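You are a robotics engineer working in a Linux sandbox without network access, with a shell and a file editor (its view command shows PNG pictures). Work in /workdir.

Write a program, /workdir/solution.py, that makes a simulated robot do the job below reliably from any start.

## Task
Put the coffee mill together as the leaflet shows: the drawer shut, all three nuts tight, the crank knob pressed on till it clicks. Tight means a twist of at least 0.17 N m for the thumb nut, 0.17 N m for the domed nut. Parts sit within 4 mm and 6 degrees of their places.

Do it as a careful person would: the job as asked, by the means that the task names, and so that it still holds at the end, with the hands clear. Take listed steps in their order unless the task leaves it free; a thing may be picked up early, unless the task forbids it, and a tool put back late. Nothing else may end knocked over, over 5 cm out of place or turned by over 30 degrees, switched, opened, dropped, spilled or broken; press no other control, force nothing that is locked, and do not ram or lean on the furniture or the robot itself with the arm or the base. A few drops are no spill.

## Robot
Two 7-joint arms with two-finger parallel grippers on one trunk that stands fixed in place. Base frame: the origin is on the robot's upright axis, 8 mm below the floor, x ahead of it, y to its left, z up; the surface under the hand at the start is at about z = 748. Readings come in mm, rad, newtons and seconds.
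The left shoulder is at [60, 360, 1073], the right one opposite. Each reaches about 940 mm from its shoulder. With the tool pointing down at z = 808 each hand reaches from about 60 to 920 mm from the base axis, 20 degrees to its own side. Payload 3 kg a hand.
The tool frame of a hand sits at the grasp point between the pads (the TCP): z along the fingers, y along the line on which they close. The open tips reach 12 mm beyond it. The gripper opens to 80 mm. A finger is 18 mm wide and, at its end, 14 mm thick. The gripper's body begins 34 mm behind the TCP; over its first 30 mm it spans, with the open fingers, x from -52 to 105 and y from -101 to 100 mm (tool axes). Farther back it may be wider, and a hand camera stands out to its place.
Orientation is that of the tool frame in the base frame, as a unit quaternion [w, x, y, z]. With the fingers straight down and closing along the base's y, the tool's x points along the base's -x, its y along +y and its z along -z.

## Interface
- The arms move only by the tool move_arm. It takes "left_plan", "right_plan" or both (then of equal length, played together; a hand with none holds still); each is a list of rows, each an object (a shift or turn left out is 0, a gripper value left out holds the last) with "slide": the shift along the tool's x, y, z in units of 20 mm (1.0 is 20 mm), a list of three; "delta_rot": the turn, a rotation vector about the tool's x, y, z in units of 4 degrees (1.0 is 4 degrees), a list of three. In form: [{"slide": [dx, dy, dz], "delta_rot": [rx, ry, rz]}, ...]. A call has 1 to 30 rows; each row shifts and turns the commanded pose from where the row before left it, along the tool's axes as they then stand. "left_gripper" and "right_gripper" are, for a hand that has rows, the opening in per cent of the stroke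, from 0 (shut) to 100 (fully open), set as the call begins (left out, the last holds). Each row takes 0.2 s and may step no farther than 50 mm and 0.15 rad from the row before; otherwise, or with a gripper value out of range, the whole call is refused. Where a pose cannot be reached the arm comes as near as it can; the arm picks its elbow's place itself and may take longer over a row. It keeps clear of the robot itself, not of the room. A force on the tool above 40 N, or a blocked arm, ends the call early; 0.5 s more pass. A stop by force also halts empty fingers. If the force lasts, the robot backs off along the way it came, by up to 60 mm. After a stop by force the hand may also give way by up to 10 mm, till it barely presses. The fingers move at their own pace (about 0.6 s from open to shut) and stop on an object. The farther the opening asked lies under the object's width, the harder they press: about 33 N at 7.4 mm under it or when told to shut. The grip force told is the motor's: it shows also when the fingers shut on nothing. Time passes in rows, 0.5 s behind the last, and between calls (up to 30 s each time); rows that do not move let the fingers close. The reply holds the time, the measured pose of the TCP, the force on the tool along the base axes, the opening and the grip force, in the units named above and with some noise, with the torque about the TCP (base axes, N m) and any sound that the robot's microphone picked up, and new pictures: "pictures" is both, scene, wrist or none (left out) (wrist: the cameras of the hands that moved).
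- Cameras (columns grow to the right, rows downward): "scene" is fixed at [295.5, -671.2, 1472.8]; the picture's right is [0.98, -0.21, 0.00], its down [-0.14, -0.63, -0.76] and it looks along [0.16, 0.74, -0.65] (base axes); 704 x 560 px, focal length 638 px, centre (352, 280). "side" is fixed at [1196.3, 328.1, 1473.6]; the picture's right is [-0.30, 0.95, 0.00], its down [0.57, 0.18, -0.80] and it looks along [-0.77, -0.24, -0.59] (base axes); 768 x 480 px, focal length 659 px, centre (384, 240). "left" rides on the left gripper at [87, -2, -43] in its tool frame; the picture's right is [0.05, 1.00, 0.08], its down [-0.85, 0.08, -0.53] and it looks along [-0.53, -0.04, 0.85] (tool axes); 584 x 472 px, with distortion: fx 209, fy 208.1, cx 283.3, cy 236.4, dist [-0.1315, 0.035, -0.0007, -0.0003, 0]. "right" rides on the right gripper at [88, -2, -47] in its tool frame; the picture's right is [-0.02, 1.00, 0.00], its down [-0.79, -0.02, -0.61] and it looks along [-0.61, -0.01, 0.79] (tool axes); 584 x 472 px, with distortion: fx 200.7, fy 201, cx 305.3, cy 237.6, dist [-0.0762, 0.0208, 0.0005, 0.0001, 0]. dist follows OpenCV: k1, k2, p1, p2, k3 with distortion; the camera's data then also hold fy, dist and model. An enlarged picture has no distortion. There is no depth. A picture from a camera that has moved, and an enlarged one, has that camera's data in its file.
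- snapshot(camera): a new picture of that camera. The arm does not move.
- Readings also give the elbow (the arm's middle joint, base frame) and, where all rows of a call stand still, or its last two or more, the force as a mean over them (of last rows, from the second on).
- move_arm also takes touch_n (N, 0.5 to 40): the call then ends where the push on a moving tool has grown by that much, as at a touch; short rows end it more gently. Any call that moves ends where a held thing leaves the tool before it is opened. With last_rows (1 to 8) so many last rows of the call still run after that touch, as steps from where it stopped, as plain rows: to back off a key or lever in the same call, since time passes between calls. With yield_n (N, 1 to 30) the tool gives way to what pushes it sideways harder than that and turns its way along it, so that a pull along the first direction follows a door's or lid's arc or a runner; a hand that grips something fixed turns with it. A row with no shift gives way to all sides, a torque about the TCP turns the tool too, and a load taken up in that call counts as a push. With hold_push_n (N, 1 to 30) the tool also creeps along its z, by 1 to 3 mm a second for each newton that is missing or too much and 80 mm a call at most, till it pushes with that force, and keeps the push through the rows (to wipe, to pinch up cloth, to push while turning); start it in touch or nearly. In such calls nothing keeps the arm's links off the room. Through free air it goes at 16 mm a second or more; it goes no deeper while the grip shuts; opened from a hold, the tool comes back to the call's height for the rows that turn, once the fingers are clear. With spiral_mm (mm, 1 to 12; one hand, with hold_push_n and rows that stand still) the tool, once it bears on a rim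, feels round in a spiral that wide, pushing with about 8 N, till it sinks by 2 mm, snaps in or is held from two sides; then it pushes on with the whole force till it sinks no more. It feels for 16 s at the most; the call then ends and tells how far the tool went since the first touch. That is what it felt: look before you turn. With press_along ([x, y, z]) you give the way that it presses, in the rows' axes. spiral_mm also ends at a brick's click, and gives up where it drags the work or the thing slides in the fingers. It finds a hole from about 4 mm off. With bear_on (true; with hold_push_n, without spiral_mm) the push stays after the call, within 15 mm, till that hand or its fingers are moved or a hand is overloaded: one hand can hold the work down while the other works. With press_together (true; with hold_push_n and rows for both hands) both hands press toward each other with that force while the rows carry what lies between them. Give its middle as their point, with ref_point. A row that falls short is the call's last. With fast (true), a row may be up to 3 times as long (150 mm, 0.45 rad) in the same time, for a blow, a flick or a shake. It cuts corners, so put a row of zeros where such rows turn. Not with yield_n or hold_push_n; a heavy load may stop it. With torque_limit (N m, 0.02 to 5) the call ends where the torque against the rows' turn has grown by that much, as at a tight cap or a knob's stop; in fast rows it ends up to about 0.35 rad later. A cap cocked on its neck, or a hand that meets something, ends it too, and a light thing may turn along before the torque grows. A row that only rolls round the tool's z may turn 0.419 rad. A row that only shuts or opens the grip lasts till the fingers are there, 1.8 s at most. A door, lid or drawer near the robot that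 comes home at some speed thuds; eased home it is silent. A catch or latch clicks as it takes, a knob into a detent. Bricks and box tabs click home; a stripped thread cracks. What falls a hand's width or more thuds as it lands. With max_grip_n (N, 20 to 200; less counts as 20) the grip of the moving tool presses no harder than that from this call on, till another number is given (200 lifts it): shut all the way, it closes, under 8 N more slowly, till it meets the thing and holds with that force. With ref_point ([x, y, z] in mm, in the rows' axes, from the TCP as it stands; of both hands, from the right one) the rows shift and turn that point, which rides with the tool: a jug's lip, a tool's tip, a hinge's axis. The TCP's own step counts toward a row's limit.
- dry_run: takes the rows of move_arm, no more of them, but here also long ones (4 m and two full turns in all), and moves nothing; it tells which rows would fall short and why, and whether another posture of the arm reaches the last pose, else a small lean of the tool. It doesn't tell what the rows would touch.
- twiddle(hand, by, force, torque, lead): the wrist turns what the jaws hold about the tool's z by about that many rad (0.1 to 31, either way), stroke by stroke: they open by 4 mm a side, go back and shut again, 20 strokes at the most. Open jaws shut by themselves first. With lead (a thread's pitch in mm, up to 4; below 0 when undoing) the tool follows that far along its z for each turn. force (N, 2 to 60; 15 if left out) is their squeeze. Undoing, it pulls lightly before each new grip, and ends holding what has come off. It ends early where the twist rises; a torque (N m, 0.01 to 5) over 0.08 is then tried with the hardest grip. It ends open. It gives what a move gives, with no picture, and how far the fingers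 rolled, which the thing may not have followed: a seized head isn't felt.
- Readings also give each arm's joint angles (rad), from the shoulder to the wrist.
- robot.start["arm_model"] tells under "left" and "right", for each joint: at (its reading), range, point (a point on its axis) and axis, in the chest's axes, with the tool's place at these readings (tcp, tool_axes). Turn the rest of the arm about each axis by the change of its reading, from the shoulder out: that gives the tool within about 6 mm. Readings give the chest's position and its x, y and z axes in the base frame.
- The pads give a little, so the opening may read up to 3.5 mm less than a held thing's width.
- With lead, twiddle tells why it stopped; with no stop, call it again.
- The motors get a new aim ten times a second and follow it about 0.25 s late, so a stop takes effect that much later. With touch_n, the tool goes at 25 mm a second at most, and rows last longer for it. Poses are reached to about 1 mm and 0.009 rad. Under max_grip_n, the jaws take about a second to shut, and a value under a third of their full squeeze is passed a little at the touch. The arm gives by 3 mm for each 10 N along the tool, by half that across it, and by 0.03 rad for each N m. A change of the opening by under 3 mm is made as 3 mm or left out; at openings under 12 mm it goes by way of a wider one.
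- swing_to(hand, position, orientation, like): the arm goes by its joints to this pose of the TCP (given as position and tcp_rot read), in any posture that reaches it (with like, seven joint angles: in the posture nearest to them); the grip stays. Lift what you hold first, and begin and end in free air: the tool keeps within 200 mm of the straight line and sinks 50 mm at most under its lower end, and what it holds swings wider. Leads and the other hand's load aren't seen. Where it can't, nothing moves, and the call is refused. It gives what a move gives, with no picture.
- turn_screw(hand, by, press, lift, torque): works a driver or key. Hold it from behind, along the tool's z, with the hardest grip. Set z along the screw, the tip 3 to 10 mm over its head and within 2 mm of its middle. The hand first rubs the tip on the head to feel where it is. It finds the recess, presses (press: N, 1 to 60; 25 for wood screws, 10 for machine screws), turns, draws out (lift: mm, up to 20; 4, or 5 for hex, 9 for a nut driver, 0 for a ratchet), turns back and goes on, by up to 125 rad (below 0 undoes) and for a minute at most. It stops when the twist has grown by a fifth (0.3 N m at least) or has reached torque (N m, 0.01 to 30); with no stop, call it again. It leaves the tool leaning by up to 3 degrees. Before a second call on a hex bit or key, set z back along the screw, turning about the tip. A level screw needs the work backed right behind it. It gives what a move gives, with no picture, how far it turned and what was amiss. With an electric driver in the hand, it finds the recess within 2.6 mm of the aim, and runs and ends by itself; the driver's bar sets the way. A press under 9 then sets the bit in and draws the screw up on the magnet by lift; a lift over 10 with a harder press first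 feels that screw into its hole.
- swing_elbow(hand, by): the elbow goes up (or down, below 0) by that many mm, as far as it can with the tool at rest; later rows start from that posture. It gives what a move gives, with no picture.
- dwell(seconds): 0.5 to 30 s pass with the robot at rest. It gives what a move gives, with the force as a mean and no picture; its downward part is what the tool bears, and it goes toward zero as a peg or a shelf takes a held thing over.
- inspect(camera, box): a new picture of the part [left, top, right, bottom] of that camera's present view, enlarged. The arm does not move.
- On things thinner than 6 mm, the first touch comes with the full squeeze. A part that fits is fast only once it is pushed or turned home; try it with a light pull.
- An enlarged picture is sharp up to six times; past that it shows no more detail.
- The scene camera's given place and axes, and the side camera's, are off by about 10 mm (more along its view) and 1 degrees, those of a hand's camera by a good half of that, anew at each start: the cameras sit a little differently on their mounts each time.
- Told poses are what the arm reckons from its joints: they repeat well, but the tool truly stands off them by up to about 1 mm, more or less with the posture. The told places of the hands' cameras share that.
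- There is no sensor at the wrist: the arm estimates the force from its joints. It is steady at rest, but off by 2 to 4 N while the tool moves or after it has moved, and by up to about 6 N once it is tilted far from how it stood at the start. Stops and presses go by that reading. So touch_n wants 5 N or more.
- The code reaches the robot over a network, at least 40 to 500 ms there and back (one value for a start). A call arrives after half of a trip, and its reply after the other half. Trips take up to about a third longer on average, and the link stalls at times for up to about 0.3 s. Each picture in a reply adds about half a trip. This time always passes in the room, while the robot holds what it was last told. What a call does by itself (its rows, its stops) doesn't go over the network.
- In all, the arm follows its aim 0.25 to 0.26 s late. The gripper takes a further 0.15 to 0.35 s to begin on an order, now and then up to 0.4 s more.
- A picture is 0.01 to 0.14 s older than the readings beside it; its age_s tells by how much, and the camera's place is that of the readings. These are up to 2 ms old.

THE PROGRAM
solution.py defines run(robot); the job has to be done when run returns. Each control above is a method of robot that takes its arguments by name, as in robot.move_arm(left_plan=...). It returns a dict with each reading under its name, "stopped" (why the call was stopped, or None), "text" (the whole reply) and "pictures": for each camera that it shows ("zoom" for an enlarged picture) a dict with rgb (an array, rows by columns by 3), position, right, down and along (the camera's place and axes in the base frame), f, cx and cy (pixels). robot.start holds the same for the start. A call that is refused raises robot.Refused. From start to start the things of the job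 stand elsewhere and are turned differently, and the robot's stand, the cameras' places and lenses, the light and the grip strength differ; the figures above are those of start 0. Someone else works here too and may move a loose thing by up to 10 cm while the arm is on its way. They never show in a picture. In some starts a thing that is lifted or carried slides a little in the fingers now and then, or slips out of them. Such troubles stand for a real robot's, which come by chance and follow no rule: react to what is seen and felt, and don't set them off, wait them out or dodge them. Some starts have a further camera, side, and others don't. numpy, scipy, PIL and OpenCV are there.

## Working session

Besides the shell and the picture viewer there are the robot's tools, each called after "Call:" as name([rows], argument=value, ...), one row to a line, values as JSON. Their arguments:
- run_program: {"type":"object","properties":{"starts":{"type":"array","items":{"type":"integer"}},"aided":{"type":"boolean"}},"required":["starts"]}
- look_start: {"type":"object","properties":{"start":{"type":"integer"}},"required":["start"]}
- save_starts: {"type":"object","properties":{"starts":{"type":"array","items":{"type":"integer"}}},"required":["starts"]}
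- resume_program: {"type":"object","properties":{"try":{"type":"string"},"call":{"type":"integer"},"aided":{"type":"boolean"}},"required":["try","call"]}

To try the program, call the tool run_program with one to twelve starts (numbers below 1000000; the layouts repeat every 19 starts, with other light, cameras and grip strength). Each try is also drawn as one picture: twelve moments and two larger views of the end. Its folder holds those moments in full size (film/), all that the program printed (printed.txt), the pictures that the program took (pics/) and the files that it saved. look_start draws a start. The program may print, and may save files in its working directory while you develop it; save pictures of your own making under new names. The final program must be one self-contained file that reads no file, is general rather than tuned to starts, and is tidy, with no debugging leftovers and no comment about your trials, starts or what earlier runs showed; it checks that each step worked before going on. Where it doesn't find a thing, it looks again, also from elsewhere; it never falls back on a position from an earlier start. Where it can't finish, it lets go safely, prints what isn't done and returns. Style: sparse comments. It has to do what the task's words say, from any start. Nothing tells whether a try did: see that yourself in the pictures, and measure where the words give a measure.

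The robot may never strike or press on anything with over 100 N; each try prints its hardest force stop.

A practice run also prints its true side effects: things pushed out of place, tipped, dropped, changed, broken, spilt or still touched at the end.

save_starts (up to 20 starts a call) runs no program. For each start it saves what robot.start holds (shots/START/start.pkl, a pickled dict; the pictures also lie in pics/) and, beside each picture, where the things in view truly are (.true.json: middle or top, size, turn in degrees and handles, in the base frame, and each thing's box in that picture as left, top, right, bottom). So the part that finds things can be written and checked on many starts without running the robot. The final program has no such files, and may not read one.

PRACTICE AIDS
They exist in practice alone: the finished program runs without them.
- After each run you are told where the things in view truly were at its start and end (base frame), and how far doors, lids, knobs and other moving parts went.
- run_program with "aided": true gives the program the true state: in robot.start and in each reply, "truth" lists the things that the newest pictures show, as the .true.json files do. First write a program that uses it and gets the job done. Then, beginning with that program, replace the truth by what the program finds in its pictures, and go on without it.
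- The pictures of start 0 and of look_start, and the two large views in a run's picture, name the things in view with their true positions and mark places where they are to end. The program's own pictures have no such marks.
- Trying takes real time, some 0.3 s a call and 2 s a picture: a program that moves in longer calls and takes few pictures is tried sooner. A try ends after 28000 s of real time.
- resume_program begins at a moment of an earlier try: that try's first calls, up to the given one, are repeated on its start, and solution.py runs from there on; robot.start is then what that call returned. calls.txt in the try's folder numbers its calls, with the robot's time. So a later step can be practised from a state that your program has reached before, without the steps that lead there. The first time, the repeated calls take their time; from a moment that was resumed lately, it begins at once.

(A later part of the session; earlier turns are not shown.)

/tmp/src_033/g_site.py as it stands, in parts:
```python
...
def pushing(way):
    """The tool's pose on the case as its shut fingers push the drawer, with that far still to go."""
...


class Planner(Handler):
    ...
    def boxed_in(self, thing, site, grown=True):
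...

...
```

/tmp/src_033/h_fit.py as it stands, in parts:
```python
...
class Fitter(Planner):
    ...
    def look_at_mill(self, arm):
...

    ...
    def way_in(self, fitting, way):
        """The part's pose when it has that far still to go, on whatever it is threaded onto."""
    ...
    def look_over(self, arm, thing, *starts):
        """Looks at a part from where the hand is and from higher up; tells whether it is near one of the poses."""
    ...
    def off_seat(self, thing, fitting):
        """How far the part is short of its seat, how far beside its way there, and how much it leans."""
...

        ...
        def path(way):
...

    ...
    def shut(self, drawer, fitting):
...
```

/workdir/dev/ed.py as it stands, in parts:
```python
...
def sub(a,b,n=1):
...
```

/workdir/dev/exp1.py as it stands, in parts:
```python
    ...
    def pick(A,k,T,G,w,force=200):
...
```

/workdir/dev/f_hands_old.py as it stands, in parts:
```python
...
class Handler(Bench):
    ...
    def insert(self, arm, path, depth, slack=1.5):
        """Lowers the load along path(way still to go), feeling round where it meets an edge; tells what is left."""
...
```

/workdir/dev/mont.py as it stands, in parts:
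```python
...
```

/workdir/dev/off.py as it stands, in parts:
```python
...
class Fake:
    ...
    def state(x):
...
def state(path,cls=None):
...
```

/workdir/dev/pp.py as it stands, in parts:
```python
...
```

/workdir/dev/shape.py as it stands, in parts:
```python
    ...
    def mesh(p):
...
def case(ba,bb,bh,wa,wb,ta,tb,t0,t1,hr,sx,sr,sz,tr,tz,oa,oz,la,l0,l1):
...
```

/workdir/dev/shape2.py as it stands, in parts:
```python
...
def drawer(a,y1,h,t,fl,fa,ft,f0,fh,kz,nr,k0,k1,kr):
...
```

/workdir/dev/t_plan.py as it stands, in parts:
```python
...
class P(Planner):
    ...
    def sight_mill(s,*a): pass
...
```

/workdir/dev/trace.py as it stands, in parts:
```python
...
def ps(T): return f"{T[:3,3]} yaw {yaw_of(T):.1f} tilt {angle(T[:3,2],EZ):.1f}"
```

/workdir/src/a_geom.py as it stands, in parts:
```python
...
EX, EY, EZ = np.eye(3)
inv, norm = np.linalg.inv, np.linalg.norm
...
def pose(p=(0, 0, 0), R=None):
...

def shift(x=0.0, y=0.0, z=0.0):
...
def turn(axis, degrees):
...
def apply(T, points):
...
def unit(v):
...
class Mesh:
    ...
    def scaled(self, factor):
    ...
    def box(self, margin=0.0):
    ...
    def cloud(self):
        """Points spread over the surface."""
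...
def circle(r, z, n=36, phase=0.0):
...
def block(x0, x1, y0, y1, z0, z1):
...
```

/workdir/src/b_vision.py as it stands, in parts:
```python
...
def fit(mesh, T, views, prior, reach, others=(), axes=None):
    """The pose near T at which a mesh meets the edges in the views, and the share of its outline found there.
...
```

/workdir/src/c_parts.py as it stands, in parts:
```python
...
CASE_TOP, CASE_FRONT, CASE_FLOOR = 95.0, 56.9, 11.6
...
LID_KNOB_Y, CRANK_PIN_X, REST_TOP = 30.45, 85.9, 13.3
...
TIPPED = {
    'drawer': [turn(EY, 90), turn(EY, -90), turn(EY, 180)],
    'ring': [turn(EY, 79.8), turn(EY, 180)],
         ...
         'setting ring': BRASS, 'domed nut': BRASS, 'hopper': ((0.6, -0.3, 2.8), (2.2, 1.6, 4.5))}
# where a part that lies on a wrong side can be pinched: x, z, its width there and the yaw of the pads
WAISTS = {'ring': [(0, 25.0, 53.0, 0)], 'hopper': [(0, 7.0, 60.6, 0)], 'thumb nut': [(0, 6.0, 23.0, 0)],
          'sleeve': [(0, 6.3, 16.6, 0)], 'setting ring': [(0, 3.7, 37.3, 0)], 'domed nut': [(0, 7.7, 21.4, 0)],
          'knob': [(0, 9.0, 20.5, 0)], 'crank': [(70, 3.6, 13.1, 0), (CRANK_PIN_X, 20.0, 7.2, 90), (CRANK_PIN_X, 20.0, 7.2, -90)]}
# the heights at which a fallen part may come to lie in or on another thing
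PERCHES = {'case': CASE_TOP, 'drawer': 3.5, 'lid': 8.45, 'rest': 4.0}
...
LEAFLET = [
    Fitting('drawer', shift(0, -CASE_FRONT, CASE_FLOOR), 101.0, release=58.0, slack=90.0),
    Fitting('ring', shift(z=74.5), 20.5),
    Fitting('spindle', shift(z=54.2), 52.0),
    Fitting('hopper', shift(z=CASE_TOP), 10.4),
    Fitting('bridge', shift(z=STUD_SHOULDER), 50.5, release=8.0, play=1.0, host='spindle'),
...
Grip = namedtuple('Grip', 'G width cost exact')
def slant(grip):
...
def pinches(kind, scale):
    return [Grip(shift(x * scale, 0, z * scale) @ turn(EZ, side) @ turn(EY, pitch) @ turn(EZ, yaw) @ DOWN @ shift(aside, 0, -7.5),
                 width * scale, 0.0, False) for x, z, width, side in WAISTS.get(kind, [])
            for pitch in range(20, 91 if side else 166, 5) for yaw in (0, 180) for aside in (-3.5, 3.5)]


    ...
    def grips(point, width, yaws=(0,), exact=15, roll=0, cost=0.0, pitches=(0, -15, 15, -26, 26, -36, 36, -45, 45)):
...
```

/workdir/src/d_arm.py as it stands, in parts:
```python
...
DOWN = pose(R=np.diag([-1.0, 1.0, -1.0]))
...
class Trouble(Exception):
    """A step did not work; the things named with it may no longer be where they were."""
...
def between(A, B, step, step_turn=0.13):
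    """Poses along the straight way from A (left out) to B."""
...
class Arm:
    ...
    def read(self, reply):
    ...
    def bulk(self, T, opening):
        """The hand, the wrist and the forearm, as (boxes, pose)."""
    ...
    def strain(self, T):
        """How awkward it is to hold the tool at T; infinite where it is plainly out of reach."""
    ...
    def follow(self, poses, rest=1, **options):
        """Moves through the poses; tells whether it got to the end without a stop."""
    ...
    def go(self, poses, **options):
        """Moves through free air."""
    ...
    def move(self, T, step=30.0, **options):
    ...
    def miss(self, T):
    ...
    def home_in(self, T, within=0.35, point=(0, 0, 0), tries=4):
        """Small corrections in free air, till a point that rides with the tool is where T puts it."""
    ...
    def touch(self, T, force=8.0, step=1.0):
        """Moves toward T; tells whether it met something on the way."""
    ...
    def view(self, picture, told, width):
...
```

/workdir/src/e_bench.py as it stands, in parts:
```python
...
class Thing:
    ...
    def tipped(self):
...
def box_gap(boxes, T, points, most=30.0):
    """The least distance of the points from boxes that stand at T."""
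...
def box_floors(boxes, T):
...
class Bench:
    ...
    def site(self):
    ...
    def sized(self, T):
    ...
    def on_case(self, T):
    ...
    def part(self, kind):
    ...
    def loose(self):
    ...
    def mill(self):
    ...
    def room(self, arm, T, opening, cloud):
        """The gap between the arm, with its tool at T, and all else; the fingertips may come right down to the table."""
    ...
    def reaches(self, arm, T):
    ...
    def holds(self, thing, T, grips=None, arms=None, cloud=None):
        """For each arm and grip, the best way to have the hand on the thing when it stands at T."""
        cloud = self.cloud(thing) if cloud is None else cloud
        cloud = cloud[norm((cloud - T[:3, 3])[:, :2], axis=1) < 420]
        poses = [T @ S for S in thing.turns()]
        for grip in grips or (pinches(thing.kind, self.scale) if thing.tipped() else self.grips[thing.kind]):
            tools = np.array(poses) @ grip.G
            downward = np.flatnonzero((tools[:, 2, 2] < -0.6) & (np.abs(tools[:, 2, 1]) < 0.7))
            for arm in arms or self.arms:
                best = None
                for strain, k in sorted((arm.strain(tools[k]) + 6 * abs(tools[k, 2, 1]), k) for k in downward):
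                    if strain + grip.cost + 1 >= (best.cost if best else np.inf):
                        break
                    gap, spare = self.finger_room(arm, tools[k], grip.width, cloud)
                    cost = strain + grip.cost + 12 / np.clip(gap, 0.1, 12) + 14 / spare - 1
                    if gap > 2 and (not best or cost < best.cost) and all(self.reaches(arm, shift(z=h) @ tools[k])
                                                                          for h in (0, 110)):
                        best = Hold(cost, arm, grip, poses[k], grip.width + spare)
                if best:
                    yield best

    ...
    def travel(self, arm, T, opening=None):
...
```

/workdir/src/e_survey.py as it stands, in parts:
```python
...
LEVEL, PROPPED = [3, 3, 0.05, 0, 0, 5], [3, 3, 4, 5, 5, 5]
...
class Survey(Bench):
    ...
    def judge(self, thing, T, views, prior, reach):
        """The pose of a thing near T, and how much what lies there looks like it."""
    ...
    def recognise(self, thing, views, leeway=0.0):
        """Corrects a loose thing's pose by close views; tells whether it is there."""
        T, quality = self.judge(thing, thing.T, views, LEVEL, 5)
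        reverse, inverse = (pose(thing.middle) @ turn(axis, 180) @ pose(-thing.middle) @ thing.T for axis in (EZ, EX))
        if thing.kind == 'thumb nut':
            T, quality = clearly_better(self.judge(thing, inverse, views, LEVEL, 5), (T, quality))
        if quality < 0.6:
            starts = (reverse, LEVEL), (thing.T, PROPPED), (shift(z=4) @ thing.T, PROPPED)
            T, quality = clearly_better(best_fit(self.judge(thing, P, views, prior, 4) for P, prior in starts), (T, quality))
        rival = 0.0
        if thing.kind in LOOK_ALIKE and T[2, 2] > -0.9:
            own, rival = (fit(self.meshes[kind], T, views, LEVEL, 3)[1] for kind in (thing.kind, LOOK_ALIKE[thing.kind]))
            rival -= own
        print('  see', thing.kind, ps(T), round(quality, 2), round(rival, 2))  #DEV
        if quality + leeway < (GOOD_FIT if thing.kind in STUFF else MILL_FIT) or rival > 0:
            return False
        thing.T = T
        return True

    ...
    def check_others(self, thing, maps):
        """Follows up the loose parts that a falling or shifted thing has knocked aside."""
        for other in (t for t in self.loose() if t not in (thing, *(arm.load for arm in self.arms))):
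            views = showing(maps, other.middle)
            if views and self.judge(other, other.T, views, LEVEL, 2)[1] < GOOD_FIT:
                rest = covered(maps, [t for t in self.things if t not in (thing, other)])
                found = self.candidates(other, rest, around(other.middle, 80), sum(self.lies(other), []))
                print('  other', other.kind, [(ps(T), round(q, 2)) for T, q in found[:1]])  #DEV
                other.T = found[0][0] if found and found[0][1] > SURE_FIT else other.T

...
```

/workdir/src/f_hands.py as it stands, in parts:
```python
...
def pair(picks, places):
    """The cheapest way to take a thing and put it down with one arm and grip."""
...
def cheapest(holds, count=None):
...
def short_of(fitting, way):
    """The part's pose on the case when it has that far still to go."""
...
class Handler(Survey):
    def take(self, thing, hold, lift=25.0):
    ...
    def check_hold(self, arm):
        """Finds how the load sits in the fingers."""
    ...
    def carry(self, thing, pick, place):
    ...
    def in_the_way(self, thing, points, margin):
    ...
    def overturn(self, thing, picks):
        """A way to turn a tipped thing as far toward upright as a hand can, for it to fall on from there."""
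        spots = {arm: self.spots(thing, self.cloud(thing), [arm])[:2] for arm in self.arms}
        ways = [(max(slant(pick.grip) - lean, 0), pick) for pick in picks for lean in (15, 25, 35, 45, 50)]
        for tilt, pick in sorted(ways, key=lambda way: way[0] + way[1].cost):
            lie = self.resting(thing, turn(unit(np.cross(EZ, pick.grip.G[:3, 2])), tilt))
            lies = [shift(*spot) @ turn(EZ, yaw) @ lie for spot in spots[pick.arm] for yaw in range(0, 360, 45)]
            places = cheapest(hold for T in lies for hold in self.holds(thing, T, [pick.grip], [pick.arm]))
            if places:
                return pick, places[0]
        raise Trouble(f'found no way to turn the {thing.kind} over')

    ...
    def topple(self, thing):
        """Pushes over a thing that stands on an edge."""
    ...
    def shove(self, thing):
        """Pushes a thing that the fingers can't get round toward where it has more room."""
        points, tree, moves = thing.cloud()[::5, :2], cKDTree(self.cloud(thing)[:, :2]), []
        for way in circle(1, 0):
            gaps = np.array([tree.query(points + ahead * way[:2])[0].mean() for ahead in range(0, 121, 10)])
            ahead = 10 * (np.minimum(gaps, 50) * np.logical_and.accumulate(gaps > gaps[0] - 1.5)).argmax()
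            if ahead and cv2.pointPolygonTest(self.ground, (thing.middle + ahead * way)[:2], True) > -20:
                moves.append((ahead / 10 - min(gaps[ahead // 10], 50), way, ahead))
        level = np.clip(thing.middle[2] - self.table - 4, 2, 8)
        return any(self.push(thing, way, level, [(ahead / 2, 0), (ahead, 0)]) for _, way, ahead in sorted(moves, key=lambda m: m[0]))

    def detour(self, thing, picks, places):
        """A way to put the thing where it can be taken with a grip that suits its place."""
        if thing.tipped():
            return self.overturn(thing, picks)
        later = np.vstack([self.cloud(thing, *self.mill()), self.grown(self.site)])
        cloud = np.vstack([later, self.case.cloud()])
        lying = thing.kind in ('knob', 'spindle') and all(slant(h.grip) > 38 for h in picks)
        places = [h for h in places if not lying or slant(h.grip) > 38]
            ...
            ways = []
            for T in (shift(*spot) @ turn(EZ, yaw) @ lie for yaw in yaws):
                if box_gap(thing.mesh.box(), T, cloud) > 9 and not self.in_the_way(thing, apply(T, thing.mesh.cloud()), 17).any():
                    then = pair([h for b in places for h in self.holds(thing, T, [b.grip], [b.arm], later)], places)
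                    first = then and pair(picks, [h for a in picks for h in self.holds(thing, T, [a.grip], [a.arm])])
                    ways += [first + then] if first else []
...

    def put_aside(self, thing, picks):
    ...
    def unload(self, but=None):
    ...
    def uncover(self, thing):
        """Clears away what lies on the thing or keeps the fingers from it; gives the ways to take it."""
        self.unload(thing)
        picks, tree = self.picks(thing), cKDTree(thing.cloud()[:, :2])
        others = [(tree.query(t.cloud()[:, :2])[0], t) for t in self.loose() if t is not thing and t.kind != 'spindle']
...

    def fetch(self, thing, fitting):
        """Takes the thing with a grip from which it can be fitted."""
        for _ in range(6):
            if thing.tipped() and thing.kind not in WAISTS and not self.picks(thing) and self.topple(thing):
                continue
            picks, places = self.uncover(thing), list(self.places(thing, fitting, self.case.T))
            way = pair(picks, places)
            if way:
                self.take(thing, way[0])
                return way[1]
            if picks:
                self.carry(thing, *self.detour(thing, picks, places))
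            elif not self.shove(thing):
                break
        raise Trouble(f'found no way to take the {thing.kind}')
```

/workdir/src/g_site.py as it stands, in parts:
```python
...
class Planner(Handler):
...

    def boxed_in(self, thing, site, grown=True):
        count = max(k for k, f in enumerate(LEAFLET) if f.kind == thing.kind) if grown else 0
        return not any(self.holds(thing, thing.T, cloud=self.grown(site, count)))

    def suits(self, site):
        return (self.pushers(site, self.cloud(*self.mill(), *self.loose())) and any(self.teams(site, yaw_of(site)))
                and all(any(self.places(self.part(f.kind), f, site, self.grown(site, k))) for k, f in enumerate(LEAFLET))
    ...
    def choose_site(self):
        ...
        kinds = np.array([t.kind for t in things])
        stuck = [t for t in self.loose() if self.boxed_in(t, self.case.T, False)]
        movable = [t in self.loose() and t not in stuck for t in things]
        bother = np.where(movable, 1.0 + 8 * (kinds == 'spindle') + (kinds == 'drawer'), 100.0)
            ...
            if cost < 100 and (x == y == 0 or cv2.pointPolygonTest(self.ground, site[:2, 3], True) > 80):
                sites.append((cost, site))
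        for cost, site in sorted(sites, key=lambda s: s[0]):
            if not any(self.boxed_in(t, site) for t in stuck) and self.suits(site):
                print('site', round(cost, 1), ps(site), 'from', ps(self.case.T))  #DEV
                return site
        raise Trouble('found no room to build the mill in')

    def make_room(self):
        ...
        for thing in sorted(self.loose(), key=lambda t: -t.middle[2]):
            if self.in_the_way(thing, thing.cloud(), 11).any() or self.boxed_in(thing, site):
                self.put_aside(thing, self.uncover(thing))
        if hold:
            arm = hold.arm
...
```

```bash
cd /workdir; cat > /tmp/e.py <<'E'
import sys; sys.path.insert(0,'/workdir/dev')
from ed import sub
sub("""grips((x, 18, 42), 3.5, (90,), pitches=(-15,))""","""grips((x, 16, 40), 3.5, (90,), 28, pitches=(-28,))""")
sub("release=58.0, slack=90.0","release=42.0, slack=62.0")
sub('''def likeliest(misses):
    """Where to try next for a hole that is not at any of the misses; it is less sure along the camera's view."""''',
'''def likeliest(aims, landings):
    """Where to try next for a hole that has been missed so far; it is less sure along the camera's view."""''')
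sub('''    for miss in misses:
        chance *= 1 - 0.7 * np.exp(-(norm(grid - miss, axis=-1) / 0.42) ** 4)
''','''    for points, weight in ((aims, 0.25), (landings, 0.75)):
        for point in points:
            chance *= 1 - weight * np.exp(-(norm(grid - point, axis=-1) / 0.42) ** 4)
''')
sub('''            edge, misses = left(), [aside(), offset]
''','''            edge, aims, landings, drift = left(), [offset], [aside()], np.zeros(2)
''')
sub('''24 if edge > depth - 4 else 10)):
                offset, twist = likeliest(misses), fitting.play * (0, 1, -1, 2, -2)[peck % 5]
                lifted = shift(z=tool(edge + 1.5)[2, 3] - arm.aim[2, 3]) @ arm.aim
                arm.go([lifted, *between(lifted, tool(edge + 1.5), 8), *(tool(edge + way) for way in (1.5, 0, -1.5, -3))], rest=0)
                misses += [aside(), offset]
''','''16 if edge > depth - 4 else 7)):
                aims.append(likeliest(aims, landings))
                offset, twist = aims[-1] - drift, fitting.play * (0, 1, -1, 2, -2)[peck % 5]
                lifted = shift(z=tool(edge + 3)[2, 3] - arm.aim[2, 3]) @ arm.aim
                arm.go([lifted, *between(lifted, tool(edge + 3), 8), *(tool(edge + way) for way in (3, 1.5, 0, -1.5, -3))], rest=0)
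                landings.append(aside())
                drift += (aside() - aims[-1]) / (peck + 3)
''')
sub('''        elif fitting.host == 'crank':
''','''        elif fitting.kind == 'ring':
            T = T @ shift(np.interp(way / self.scale, [19, 22], [0, -0.8])) @ turn(EY, np.interp(way / self.scale, [16, 20], [0, 4]))
        elif fitting.host == 'crank':
''')
sub('''        """Lays the drawer's end on the ledge before its opening and slides it in; tells how far it has still to go."""
        depth = fitting.depth * self.scale

        def tool(way, z):
            return path(way) @ shift(aside, 0, z) @ inv(arm.hold)

        for aside in np.array([0.2, 1.3, -0.9]) * np.sign(arm.grip.G[0, 3]):
            arm.move(tool(depth + 3.5, 4), 3)
            arm.home_in(tool(depth + 3.5, 4), point=apply(arm.hold, [0, depth, 0]), tries=2)
            arm.move(tool(depth + 3.5, -1.8), 1.5)
            arm.touch(tool(depth - 11, -1.3), 8, 1.5)
            self.sight_mill([self.look_at_mill(arm)], 1.5, [shift(y=y) for y in (0, 4, 8, 12)], 5)
            left = -(inv(path(0.0)) @ arm.T @ arm.hold)[1, 3]
            print('  drawer in', round(depth - left, 1), arm.force)  #DEV
            if left < depth - 6:
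                arm.touch(tool(fitting.release, 0), 10, 3)
                return -(inv(path(0.0)) @ arm.T @ arm.hold)[1, 3]
            arm.move(tool(depth + 6, 0), 3)
            arm.move(tool(depth + 10, 4), 3)
            self.check_hold(arm)
        return depth
''','''        """Enters the drawer by one corner, squares it and slides it in; tells how far it has still to go."""
        depth, side = fitting.depth * self.scale, np.sign(arm.grip.G[0, 3])
        corner = shift(side * DRAWER_HALF * self.scale, depth)

        def tool(deep, aside, z, askew=0.0):
            lean = turn(EZ, 7 * side * askew) @ turn(EY, 1.5 * side * askew) @ turn(EX, -2 * askew)
            return path(depth - deep) @ corner @ shift(side * aside, 0, z) @ lean @ inv(corner) @ inv(arm.hold)

        def deep():
            return depth + (inv(path(0.0)) @ arm.T @ arm.hold)[1, 3]

        for aside, z in ((1.2, -1.0), (3.0, -2.0), (0.0, 0.0)):
            course = [tool(-3.5, aside - 4, 4, 1), tool(-3.5, aside - 4, z, 1), tool(5, aside - 4, z, 1),
                      tool(6, aside, z, 1), tool(8, aside, z), tool(14, aside / 2, z / 2)]
            arm.go(between(arm.aim, course[0], 3, 0.03))
            arm.home_in(course[0], point=(arm.hold @ corner)[:3, 3], tries=2)
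            arm.follow([T for A, B in zip(course, course[1:]) for T in between(A, B, 1.5, 0.015)], touch_n=10)
            self.sight_mill([self.look_at_mill(arm)], 1.5, [shift(y=y) for y in (0, 4, 8, 12)], 5)
            print('  drawer in', round(deep(), 1), arm.force)  #DEV
            if deep() > 9:
                arm.touch(tool(depth - fitting.release * self.scale, 0, 0.5), 10, 3)
                return depth - deep()
            arm.move(tool(-7, 0, 0), 3)
            arm.move(tool(-12, 0, 4), 3)
            self.check_hold(arm)
        return depth
''')
sub("LID_KNOB_Y, CRANK_PIN_X, REST_TOP = 30.45, 85.9, 13.3","DRAWER_HALF, DRAWER_KNOB = 39.55, np.array([0, -27.6, 23.8])\nLID_KNOB_Y, CRANK_PIN_X, REST_TOP = 30.45, 85.9, 13.3")
sub('''        arms = self.pushers(self.case.T, self.cloud(*self.mill()))
        if not arms:
            raise Trouble('there is no room to push the drawer')
        arm, way = arms[0], max(self.off_seat(drawer, fitting)[0], 0) / self.scale + 12
        self.travel(arm, shift(z=30) @ self.on_case(pushing(way + 10)), 0)
        self.sight_mill([self.look_at_mill(arm)], 4)
        arm.move(self.on_case(pushing(way)), 8)
        arm.touch(self.on_case(pushing(-2.0)), 12, 2)
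''','''        arms = self.pushers(self.case.T, self.cloud(*self.mill()), 1)
        if not arms:
            raise Trouble('there is no room to push the drawer')
        arm = arms[0]
        self.travel(arm, shift(z=32) @ self.on_case(pushing(70)), 0)
        self.sight_mill([self.look_at_mill(arm)], 4)
        way = max(self.off_seat(drawer, fitting)[0], 0) / self.scale
        droop = np.clip(apply(self.on_case(fitting.seat) - drawer.T, DRAWER_KNOB)[2], 0, 8) + 1
        ways = np.linspace(way + 12, -2, int(way / 2) + 8)
        course = [shift(z=np.interp(w, [way - 16, way], [1, -droop])) @ self.on_case(pushing(w)) for w in ways]  # lifts as it pushes
        arm.touch(course[0], 10, 4) or arm.follow(course, touch_n=11)
''')
sub('''        before, drawer.T = drawer.T, self.on_case(fitting.seat)
        if not self.look_over(arm, drawer, self.way_in(fitting, 6.0), before) or self.off_seat(drawer, fitting)[0] > 1.8:
            raise Trouble('the drawer is not shut')
''','''        starts = [self.way_in(fitting, w) for w in np.arange(0, way, 5)]
        if not self.look_over(arm, drawer, *starts) or self.off_seat(drawer, fitting)[0] > 1.8:
            raise Trouble('the drawer is not shut', self.case)
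''')
sub('''        arm.go(between(arm.aim, self.on_case(pushing(12)), 4))
        arm.move(shift(z=30) @ self.on_case(pushing(30)), 10)
''','''        back = -self.case.T[:3, 1]
        arm.move(pose(14 * back) @ arm.aim, 4)
        arm.move(pose(16 * back + 32 * EZ) @ arm.aim, 10)
''')
# pushers into Handler
sub('''def pushing(way):
    """The tool's pose on the case as its shut fingers push the drawer, with that far still to go."""
    return shift(0, -CASE_FRONT - 27.6 - way, CASE_FLOOR + 23.8) @ turn(EZ, -90) @ turn(EY, 39) @ DOWN @ shift(-7, 0, -11)


class Planner(Handler):
    def pushers(self, site, cloud):
        """The arms that can push the drawer shut."""
        tools = [shift(z=z) @ site @ self.sized(pushing(way)) for way, z in ((80, 30), (72, 0), (0, 0))]
        arms = [arm for arm in self.arms if all(arm.strain(T) < np.inf and self.reaches(arm, T)
                                                and self.room(arm, T, 0, cloud) > 6 for T in tools)]
        return sorted(arms, key=lambda arm: arm.strain(tools[1]) + arm.miss(tools[0])[0] / 300)

''','''class Planner(Handler):
''')
sub('''class Handler(Survey):
''','''def pushing(way):
    """The tool's pose on the case as its shut fingers push the drawer, with that far still to go."""
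    return short_of(LEAFLET[0], way) @ pose(DRAWER_KNOB) @ turn(EZ, -90) @ turn(EY, 39) @ DOWN @ shift(-7, 0, -11)


class Handler(Survey):
''')
sub('''    def grown(self, site, count=None):''','''    def pushers(self, site, cloud, margin=10):
        """The arms that can push the drawer shut."""
        tools = [shift(z=z) @ site @ self.sized(pushing(way)) for way, z in ((70 + margin, 32), (56, 0), (-margin / 2, 0))]
        arms = [arm for arm in self.arms if all(arm.strain(T) < np.inf and self.reaches(arm, T)
                                                and min(box_gap(*box, cloud) for box in arm.bulk(T, 0)) > margin for T in tools)]
        return sorted(arms, key=lambda arm: arm.strain(tools[1]) + arm.miss(tools[0])[0] / 300)

    def grown(self, site, count=None):''')
E
cat dev/ed.py; cat > /tmp/a.py <<'E'
exec(open('/workdir/dev/off.py').read())
B=state('034_start26/state_133'); site=B.case.T
for yaw in range(0,360,30):
  S=site@turn(EZ,yaw); arm=B.arms[0]; T=S@B.sized(pushing(40))
  print(yaw,round(arm.strain(T),1),[round(float(box_floors(*b).min()-B.table),1) for b in arm.bulk(T,0)])
B=state('034_start23/state_141')
for t in B.loose(): print(t.kind,ps(t.T),B.boxed_in(t,B.case.T,False))
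E
python3 /tmp/a.py; cat dev/t_plan.py
```

```text
import glob
def sub(a,b,n=1):
    hits=[(f,open(f).read()) for f in sorted(glob.glob('/workdir/src/*.py'))+['/workdir/dev/exp2.py','/workdir/dev/trace.py']]
    c=sum(s.count(a) for _,s in hits)
    assert c==n,(c,a)
    for f,s in hits:
        if a in s: open(f,'w').write(s.replace(a,b))
0 7.1 [26.9, 78.3, 170.9]
30 inf [26.9, 56.5, 163.5]
60 inf [26.9, 27.8, 147.9]
90 6.8 [26.9, 32.1, 141.9]
120 5.2 [26.9, 44.6, 159.8]
150 4.9 [26.9, 77.1, 168.9]
180 5.5 [26.9, 84.2, 174.6]
210 inf [26.9, 101.2, 183.8]
240 inf [26.9, 129.4, 195.7]
270 inf [26.9, 140.4, 197.6]
300 inf [26.9, 109.1, 188.4]
330 8.0 [26.9, 88.5, 176.2]
drawer [467.06  63.14 797.77] yaw 105.3 tilt 177.3 True
hopper [397.74 614.79 749.32] yaw -0.3 tilt 0.0 False
bridge [661.29  87.79 762.73] yaw 108.8 tilt 0.0 False
crank [562.44  63.54 749.48] yaw 154.6 tilt 0.0 False
lid [ 444.17 -169.3   749.75] yaw 141.7 tilt 0.0 False
lid [ 585.78 -152.94  749.26] yaw 3.6 tilt 0.0 False
ring [585.08 566.66 749.67] yaw 1.0 tilt 0.0 False
spindle [594.67 179.2  749.5 ] yaw 86.8 tilt 0.0 False
setting ring [749.28  90.77 749.68] yaw 3.0 tilt 0.0 False
knob [538.99   9.42 760.29] yaw -129.3 tilt 78.9 False
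sleeve [444.   496.   749.72] yaw -30.0 tilt 0.0 False
domed nut [320.7  340.83 749.64] yaw -0.4 tilt 0.0 False
thumb nut [444.64 101.38 762.01] yaw -13.3 tilt 90.0 False
thumb nut [345.79 179.95 749.65] yaw -0.3 tilt 0.0 False
exec(open('/workdir/dev/off.py').read())
class P(Planner):
    def take(s,thing,hold,lift=0):
        s.log.append(f"{thing.kind[:3]}{hold.arm.side[0].upper()}{hold.cost:.0f}"); a=hold.arm; a.hold=inv(hold.grip.G)
    def carry(s,thing,pick,place):
        s.take(thing,pick); s.log[-1]='['+s.log[-1]+f'>{place.cost:.0f}]'; m=thing.middle; thing.T=place.T; s.ex.append((np.array([m,thing.middle]),(0,160,0)))
    def set_down(s,h): s.case.T=h.T
    def sight_mill(s,*a): pass
Arm.go=Arm.look=lambda *a,**k:None
for s in (eval(sys.argv[2]) if len(sys.argv)>2 else ALL)[int(sys.argv[1])::2]:
    B=world(s,P); B0=world(s,P); B.log=[]; B.ex=[]; t0=time.time(); t1=0
    if s==13: [t for t in B.things if t.kind=='thumb nut'][1].T[:2,3]=453,-149
    B.ground=cv2.convexHull(np.float32(B.cloud()[:,:2]))
    try:
        B.make_room(); t1=time.time(); B.log.append('|')
        B.ex+=[(apply(B.site,oblong(-74,74,-66,66,0)),(255,0,255)),(apply(B.site,oblong(-47,47,-208,-66,0)),(255,0,255))]
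        for f in LEAFLET:
            t=[t for t in B.loose() if t.kind==f.kind][0]; h=B.fetch(t,f); B.log[-1]+=f'>{h.cost:.0f}'; t.T=B.on_case(f.seat); t.seated=True
        c,a,b=min(B.teams(B.site,yaw_of(B.site)),key=lambda x:x[0]); B.log.append(f'team {c:.1f} {a.side} {b:.0f}')
    except Trouble as e: B.log.append('FAIL '+str(e))
    print(s,' '.join(B.log),round(t1-t0),round(time.time()-t1)); cv2.imwrite(f'/workdir/v/p{s:02d}.png',topview(B0,str(s),extra=B.ex))
```

```bash
cd /workdir; python3 /tmp/e.py && cat > /tmp/e.py <<'E'
import sys; sys.path.insert(0,'/workdir/dev')
from ed import sub
sub("""    'drawer': [turn(EY, 90), turn(EY, -90), turn(EY, 180)],""","""    'drawer': [turn(EY, 90), turn(EY, -90), turn(EX, 183.2), turn(EX, -90)],""")
sub('''# where a part that lies on a wrong side can be pinched: x, z, its width there and the yaw of the pads
WAISTS = {'ring': [(0, 25.0, 53.0, 0)], 'hopper': [(0, 7.0, 60.6, 0)], 'thumb nut': [(0, 6.0, 23.0, 0)],
          'sleeve': [(0, 6.3, 16.6, 0)], 'setting ring': [(0, 3.7, 37.3, 0)], 'domed nut': [(0, 7.7, 21.4, 0)],
          'knob': [(0, 9.0, 20.5, 0)], 'crank': [(70, 3.6, 13.1, 0), (CRANK_PIN_X, 20.0, 7.2, 90), (CRANK_PIN_X, 20.0, 7.2, -90)]}
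''','''# where a part that lies on a wrong side can be pinched: x, y, z, its width there and the yaw of the pads
WAISTS = {'drawer': [(0, -23.0, 23.8, 18.6, -90)], 'ring': [(0, 0, 25.0, 53.0, 0)], 'hopper': [(0, 0, 7.0, 60.6, 0)],
          'thumb nut': [(0, 0, 6.0, 23.0, 0)], 'sleeve': [(0, 0, 6.3, 16.6, 0)], 'setting ring': [(0, 0, 3.7, 37.3, 0)],
          'domed nut': [(0, 0, 7.7, 21.4, 0)], 'knob': [(0, 0, 9.0, 20.5, 0)],
          'crank': [(70, 0, 3.6, 13.1, 0), (CRANK_PIN_X, 0, 20.0, 7.2, 90), (CRANK_PIN_X, 0, 20.0, 7.2, -90)]}
''')
sub('''    return [Grip(shift(x * scale, 0, z * scale) @ turn(EZ, side) @ turn(EY, pitch) @ turn(EZ, yaw) @ DOWN @ shift(aside, 0, -7.5),
                 width * scale, 0.0, False) for x, z, width, side in WAISTS.get(kind, [])
            for pitch in range(20, 91 if side else 166, 5) for yaw in (0, 180) for aside in (-3.5, 3.5)]
''','''    return [Grip(pose(np.array(point) * scale) @ turn(EZ, side) @ turn(EY, pitch) @ turn(EZ, yaw) @ DOWN @ shift(aside, 0, -7.5),
                 width * scale, 0.0, False) for *point, width, side in WAISTS.get(kind, [])
            for pitch in range(20, 91 if point[0] == CRANK_PIN_X else 166, 5) for yaw in (0, 180) for aside in (-3.5, 3.5)]
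''')
sub('''        self.unload(thing)
        picks, tree =''','''        picks, tree =''')
sub('''    def fetch(self, thing, fitting):
        """Takes the thing with a grip from which it can be fitted."""
        for _ in range(6):
            if thing.tipped() and thing.kind not in WAISTS and not self.picks(thing) and self.topple(thing):
                continue
            picks, places = self.uncover(thing), list(self.places(thing, fitting, self.case.T))
            way = pair(picks, places)
            if way:
                self.take(thing, way[0])
                return way[1]
            if picks:
                self.carry(thing, *self.detour(thing, picks, places))
            elif not self.shove(thing):
                break
        raise Trouble(f'found no way to take the {thing.kind}')
''','''    def get_at(self, thing):
        """Does what it takes for the fingers to get round the thing; gives the ways to take it."""
        self.unload(thing)
        for _ in range(4):
            if thing.tipped() and thing.kind in ('drawer', 'bridge', 'lid') and not self.picks(thing) and self.topple(thing):
                continue
            picks = self.uncover(thing)
            if picks:
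                return picks
            if not self.shove(thing):
                break
        raise Trouble(f'found no way to get at the {thing.kind}', thing)

    def fetch(self, thing, fitting):
        """Takes the thing with a grip from which it can be fitted."""
        for _ in range(6):
            picks, places = self.get_at(thing), list(self.places(thing, fitting, self.case.T))
            way = pair(picks, places)
            if way:
                self.take(thing, way[0])
                return way[1]
            self.carry(thing, *self.detour(thing, picks, places))
        raise Trouble(f'found no way to take the {thing.kind}')
''')
sub('''        spots = {arm: self.spots(thing, self.cloud(thing), [arm])[:2] for arm in self.arms}
''','''        cloud = self.cloud(thing)
        spots = {arm: self.spots(thing, cloud, [arm])[:3] for arm in self.arms}
''')
sub('''            places = cheapest(hold for T in lies for hold in self.holds(thing, T, [pick.grip], [pick.arm]))
''','''            places = cheapest(hold for T in lies if box_gap(thing.mesh.box(), T, cloud) > 6
                              for hold in self.holds(thing, T, [pick.grip], [pick.arm], cloud))
''')
sub('''        if thing.tipped():
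            return self.overturn(thing, picks)
        later''','''        if thing.tipped() or thing.kind not in ('knob', 'spindle') and all(slant(h.grip) > 50 for h in picks):
            return self.overturn(thing, picks)
        later''')
sub('''                if box_gap(thing.mesh.box(), T, cloud) > 9 and not self.in_the_way(thing, apply(T, thing.mesh.cloud()), 17).any():
                    then = pair([h for b in places for h in self.holds(thing, T, [b.grip], [b.arm], later)], places)
''','''                points = apply(T, thing.mesh.cloud())
                if (box_gap(thing.mesh.box(), T, cloud) > 9 and not self.in_the_way(thing, points, 17).any()
                        and (thing.kind != 'spindle' or self.part('drawer').seated or self.pushers(self.site, points))):
                    then = pair([h for b in places for h in self.holds(thing, T, [b.grip], [b.arm], later)], places)
''')
sub('''        points, tree, moves = thing.cloud()[::5, :2], cKDTree(self.cloud(thing)[:, :2]), []
        for way in circle(1, 0):
            gaps = np.array([tree.query(points + ahead * way[:2])[0].mean() for ahead in range(0, 121, 10)])
            ahead = 10 * (np.minimum(gaps, 50) * np.logical_and.accumulate(gaps > gaps[0] - 1.5)).argmax()
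            if ahead and cv2.pointPolygonTest(self.ground, (thing.middle + ahead * way)[:2], True) > -20:
                moves.append((ahead / 10 - min(gaps[ahead // 10], 50), way, ahead))
''','''        points, tree, moves = thing.cloud()[::5, :2], cKDTree(self.cloud(thing)[:, :2]), []
        for way in circle(1, 0, 24):
            ends = []
            for ahead in range(15, 136, 15):
                gap, T = tree.query(points + ahead * way[:2])[0].mean(), pose(ahead * way) @ thing.T
                if (gap < min(tree.query(points)[0].mean() - 1.5, thing.size / 2)
                        or cv2.pointPolygonTest(self.ground, (thing.middle + ahead * way)[:2], True) < -20):
                    break
                ease = sum(1 for _ in islice(self.holds(thing, T), 4))
                ends.append((ahead / 10 - min(gap, 50) / 2 - 15 * ease, way, ahead))
            moves += sorted(ends, key=lambda end: end[0])[:1]
''')
sub('''    def boxed_in(self, thing, site, grown=True):
        count = max(k for k, f in enumerate(LEAFLET) if f.kind == thing.kind) if grown else 0
        return not any(self.holds(thing, thing.T, cloud=self.grown(site, count)))

    def suits(self, site):
        return (self.pushers(site, self.cloud(*self.mill(), *self.loose())) and''','''    def boxed_in(self, thing, site):
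        """Whether the mill, at the site or a little nearer, will keep the hands from the thing when its turn comes."""
        count = max(k for k, f in enumerate(LEAFLET) if f.kind == thing.kind)
        nearer = pose(6 * unit((thing.middle - site[:3, 3]) * [1, 1, 0]) + 2 * EZ) @ site
        return not any(self.holds(thing, thing.T, cloud=self.grown(nearer, count)))

    def suits(self, site, staying):
        return (self.pushers(site, staying) and''')
sub('''        stuck = [t for t in self.loose() if self.boxed_in(t, self.case.T, False)]
''','''        stuck = [t for t in self.loose() if not any(self.holds(t, t.T, cloud=self.grown(self.case.T, 0)))
                 and any(self.holds(t, t.T, cloud=self.cloud(*self.mill(), *self.loose())))]
''')
sub('''                sites.append((cost, site))
        for cost, site in sorted(sites, key=lambda s: s[0]):
            if not any(self.boxed_in(t, site) for t in stuck) and self.suits(site):
                print('site', round(cost, 1), ps(site), 'from', ps(self.case.T))  #DEV
                return site
''','''                sites.append((cost, site, ~moved & (kinds != 'drawer')))
        for freed in (stuck, []):
            for cost, site, stays in sorted(sites, key=lambda s: s[0]):
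                if not any(self.boxed_in(t, site) for t in freed) and self.suits(site, points[stays[owner]]):
                    print('site', round(cost, 1), ps(site), 'from', ps(self.case.T))  #DEV
                    return site
''')
sub('''            if self.in_the_way(thing, thing.cloud(), 11).any() or self.boxed_in(thing, site):
                self.put_aside(thing, self.uncover(thing))
''','''            if self.in_the_way(thing, thing.cloud(), 11).any() or self.boxed_in(thing, site) and self.picks(thing):
                self.put_aside(thing, self.get_at(thing))
''')
sub('''        if quality < 0.6:
            starts = (reverse''','''        if thing.kind == 'setting ring':
            hole = block(-3.5, 3.5, -3.5, 3.5, 7.3, 7.4).scaled(self.scale)
            yaw = max((0, -30, 30), key=lambda yaw: fit(hole, T @ turn(EZ, yaw), views, [0.3, 0.3, 0, 0, 0, 1], 0.6)[1])
            T, quality = self.judge(thing, T @ turn(EZ, yaw), views, LEVEL, 2)
        if quality < 0.6:
            starts = (reverse''')
sub('''        for other in (t for t in self.loose() if t not in (thing, *(arm.load for arm in self.arms))):
''','''        for other in (t for t in self.loose() if t not in (thing, *(arm.load for arm in self.arms)) and t.size > thing.size / 4):
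''')
E
python3 /tmp/e.py; head -20 src/a_geom.py; sed -n '1,/def judge/p' src/e_survey.py | head -150; python3 dev/pp.py 2 600 034_23:139,141; grep -n "inspect" runs/034_start23/calls.txt | tail -5 | cut -c1-80
```

```text
from collections import namedtuple
from copy import copy

import cv2
import numpy as np
from scipy.spatial import cKDTree
from scipy.spatial.transform import Rotation

EX, EY, EZ = np.eye(3)
inv, norm = np.linalg.inv, np.linalg.norm


# ---------------------------------------------------------------- poses

def rot(vector):
    return cv2.Rodrigues(np.asarray(vector, float))[0]


def rotvec(R):
    return Rotation.from_matrix(R[:3, :3]).as_rotvec()


# ---------------------------------------------------------------- finding things

MILL_FIT, GOOD_FIT, SURE_FIT = 0.34, 0.42, 0.5
LEVEL, PROPPED = [3, 3, 0.05, 0, 0, 5], [3, 3, 4, 5, 5, 5]
WORKSPACE = (240, 960, -560, 720)
LARGEST_FIRST = ['drawer', 'hopper', 'bridge', 'rest', 'crank', 'lid', 'lid', 'ring', 'holder', 'spindle', 'setting ring',
                 'knob', 'sleeve', 'domed nut', 'thumb nut', 'thumb nut']

# T: the pose at which the mesh meets this one view; pads: whether it is the mesh of the hand's own pads
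Sighting = namedtuple('Sighting', 'arm view mesh T pads')


def around(point, reach):
    return point[0] - reach, point[0] + reach, point[1] - reach, point[1] + reach


def showing(maps, point):
    return [m.view for m in maps if m.view.inside(m.view.project(point))]


def covered(maps, things):
    return [edges.covered([thing.solid for thing in things]) for edges in maps]


class Survey(Bench):
    def scan(self, arm):
        """Six enlarged pictures that cover the table under and before the hand."""
        eye = (arm.T @ arm.camera)[:3, 3]
        ground = shift(*eye[:2], self.table) @ turn(EZ, lean_and_yaw(arm.T)[1])
        return arm, [arm.look(apply(ground, oblong(*ahead, *aside, 0) * (eye[2] - self.table)))
                     for ahead in ((-0.22, 0.26), (0.2, 0.76), (0.7, 1.5)) for aside in ((-0.56, 0.03), (-0.03, 0.56))]

    def edge_map(self, arm, tiles):
        tiles = [arm.view(*tile.source) for tile in tiles]
        ground = shift(*tiles[0].eye[:2], self.table) @ turn(EZ, lean_and_yaw(tiles[0].source[1])[1])
        return EdgeMap(mosaic(tiles, apply(ground, oblong(-0.28, 1.5, -0.66, 0.66, 0) * (tiles[0].eye[2] - self.table))))

    def spot_case(self, maps):
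        mesh, best = case_mesh(), (0.0, None)
        stances = [shift(z=self.table) @ turn(EZ, yaw) for yaw in np.arange(0, 180, 4.5)]
        for edges in maps:
            for score, T in search(mesh, stances, [edges], WORKSPACE, 5, 2):
                T, quality = fit(mesh, T, [edges.view], [5, 5, 15, 1, 1, 3], 6)
                print('   case?', round(score, 2), round(quality, 2), T[:2, 3])  #DEV
                if min(quality, score) > GOOD_FIT and quality + score > best[0]:
                    best = quality + score, shift(*T[:2, 3], self.table) @ turn(EZ, yaw_of(T))
        return best[1]

    def sight_case(self, arm, view):
        mesh, T = case_mesh(), self.case.T
        edges = EdgeMap(mosaic([view], apply(T, oblong(-200, 200, -200, 200, 0)), 450))
        T = search(mesh, [pose((0, 0, self.table + z), T) for z in (-12, 0, 12)], [edges], around(T[:3, 3], 80), 3, 1)[0][1]
        return Sighting(arm, view, mesh, fit(mesh, T, [view], [5, 5, 10, 0.5, 0.5, 3], 4)[0], False)

    def sight_pads(self, arm, view):
        mesh, (_, tool) = pads_mesh(view.source[2]), view.blockers.pop()
        fits = [fit(mesh, tool @ shift(z=z), [view], [1, 1, 2, 0, 0, 0.5], 2, axes=tool) for z in range(-15, 16, 3)]
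        return Sighting(arm, view, mesh, best_fit(fits)[0], True)

    def calibrate(self, sightings):
        """Finds the mill's scale, the case's pose and what each arm's told poses are off by, so that all sightings agree."""
        matches = [Match(s.mesh, s.T, s.view, s.view.blockers, 3.0) for s in sightings]
        eyes = [camera_pose(s.view.source[0]) for s in sightings]
        prior = np.r_[30, 30, 30, 5, 3, [4, 4, 9, 0.8, 0.8, 0.8, 0.5, 0.5, 0.6, 0.5, 0.5] * 2]

        def state(x):
            errors = {arm: (pose(d[6:9]), shift(*d[9:]), nudge(np.eye(4), d)) for arm, d in zip(self.arms, x[5:].reshape(2, -1))}
            return nudge(self.case.T, np.r_[x[:3], 0, 0, x[3]]), 1 + x[4] / 100, errors

        def place(x):
            case, scale, errors = state(x)
            out = []
            for s, match, eye in zip(sightings, matches, eyes):
                drift, offset, mount = errors[s.arm]
                points = apply(drift @ s.view.source[1] @ offset, match.points) if s.pads else apply(case, match.points * scale)
                out.append(match.across(s.view.project(points, drift @ eye @ mount)))
            return out

        x = settle(matches, place, np.zeros(len(prior)), prior, [200, 60, 15, 4, 2, 1.3, 1.0])
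        quality = [match.pull(at, 1.2)[1].mean() for match, at in zip(matches, place(x))]
        print('calib', x[4], x[5:16], x[16:], np.array(quality))  #DEV
        if sorted(quality)[1] < GOOD_FIT:
            raise Trouble('the views of the case do not agree')
        self.case.T, scale, errors = state(x)
        self.table = self.case.T[2, 3]
        self.set_scale(scale)
        for arm in self.arms:
            arm.drift, arm.offset, arm.mount = errors[arm]

    def measure_up(self):
        """Looks at the case and at the pads with both hands and calibrates by them; gives a scan from over the case."""
        sightings, scans = [], []
        for arm in sorted(self.arms, key=lambda arm: -norm(arm.shoulder - self.case.middle)):
            way = (self.case.middle - arm.shoulder)[:2]
            places = [[*(arm.shoulder[:2] + unit(way) * r), 0] for r in np.arange(np.clip(norm(way), 400, 680), 330, -20)]
            x, y, _ = next((p for p in places if self.berth(self.other(arm), p) is not None), places[-1])
            for yaw, height in ((-75, 285), (0, 285), (75, 285), (0, 410)):
                self.travel(arm, tool_pose((x, y, self.table + height), arm.bearing((x, y)) + yaw), 80)
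                view = arm.look(apply(self.case.T, lathe((110, 0), (105, 95), (70, 170)).V))
                sightings.append(self.sight_case(arm, view))
            scans.append(self.scan(arm))
        self.calibrate(sightings)
        for arm in self.arms:
            for opening, y0, y1 in ((80, 36, 54), (80, -54, -36), (24, -25, 25)):
                if abs(arm.width - opening) > 2:
                    arm.fingers(opening)
                sightings.append(self.sight_pads(arm, arm.look(apply(arm.T, block(-11, 11, y0, y1, -13, 20).V))))
        self.calibrate(sightings)
        return scans

    def vantage(self, points, places, but=None):
        """Takes a free hand to one of the places, turned so that its camera sees the points; tells which."""
        cloud, solids, options = self.cloud(), self.solids(points.mean(0), but), []
        for arm in (arm for arm in self.arms if not arm.load):
            for k, p in enumerate(places):
                for twist in range(-120, 121, 40):
                    T = arm.drawn_in(tool_pose(p, arm.easy_yaw(p) + twist), 50)
                    x, y, z = apply(inv(T @ arm.camera), points).T
                    seen = (np.abs(x) < z) & (y > -0.9 * z) & (y < 0.38 * z) & ~hidden(points, (T @ arm.camera)[:3, 3], solids)
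                    cost = arm.strain(T) - 10 * seen.mean() + 0.5 * k + norm(T[:3, 3] - p) / 100 + arm.miss(T)[0] / 800
                    options.append((cost, arm, T))
        for cost, arm, T in sorted(options, key=lambda option: option[0]):
            if cost < np.inf and self.room(arm, T, 80, cloud) > 22 and self.reaches(arm, T):
                self.travel(arm, T, 80)
                return arm
        raise Trouble('found no place to look from')

    def find_front(self):
        """Turns the case's model so that its front is the side with the bright plate."""
        if self.case.T[0, 1] < 0:
            self.case.T = self.case.T @ turn(EZ, 180)
        x, z = np.mgrid[-38:39:2, 65:72:2].reshape(2, -1)
        strip = apply(self.case.T, np.c_[x, 0 * x - CASE_FRONT, z] * self.scale)
        arm = self.vantage(strip, apply(self.case.T, [[0, -130, 250], [0, -170, 320]]), self.case)
        view = arm.look(self.case.corners())
        light = sample(view.rgb, view.project(strip))[:, :2].mean(1) + 5
        ratio = np.percentile(light[np.abs(x) < 21], 65) / np.percentile(light[np.abs(x) > 27], 65)
        print('front', round(ratio, 2), apply(inv(self.case.T), view.eye)); trace_fit(self.case.mesh, self.case.T, self.case.T, [view], [], ratio)  #DEV
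        if ratio < 1.3:
            self.case.T = self.case.T @ turn(EZ, 180)

    def resting(self, thing, tilt, height=0.0):
        """The pose of a thing that lies on the table with that tilt, its middle over the base's origin."""
        x, y, _ = apply(tilt, thing.mesh.corners().mean(0))
        return shift(-x, -y, self.table + height - apply(tilt, thing.mesh.V)[:, 2].min()) @ tilt

    def lies(self, thing):
        """The usual ways for a thing to lie, and the others."""
136:136 268.3 s inspect
137:137 268.9 s inspect
138:138 269.3 s inspect
139:139 269.7 s inspect
141:141 277.8 s inspect
```

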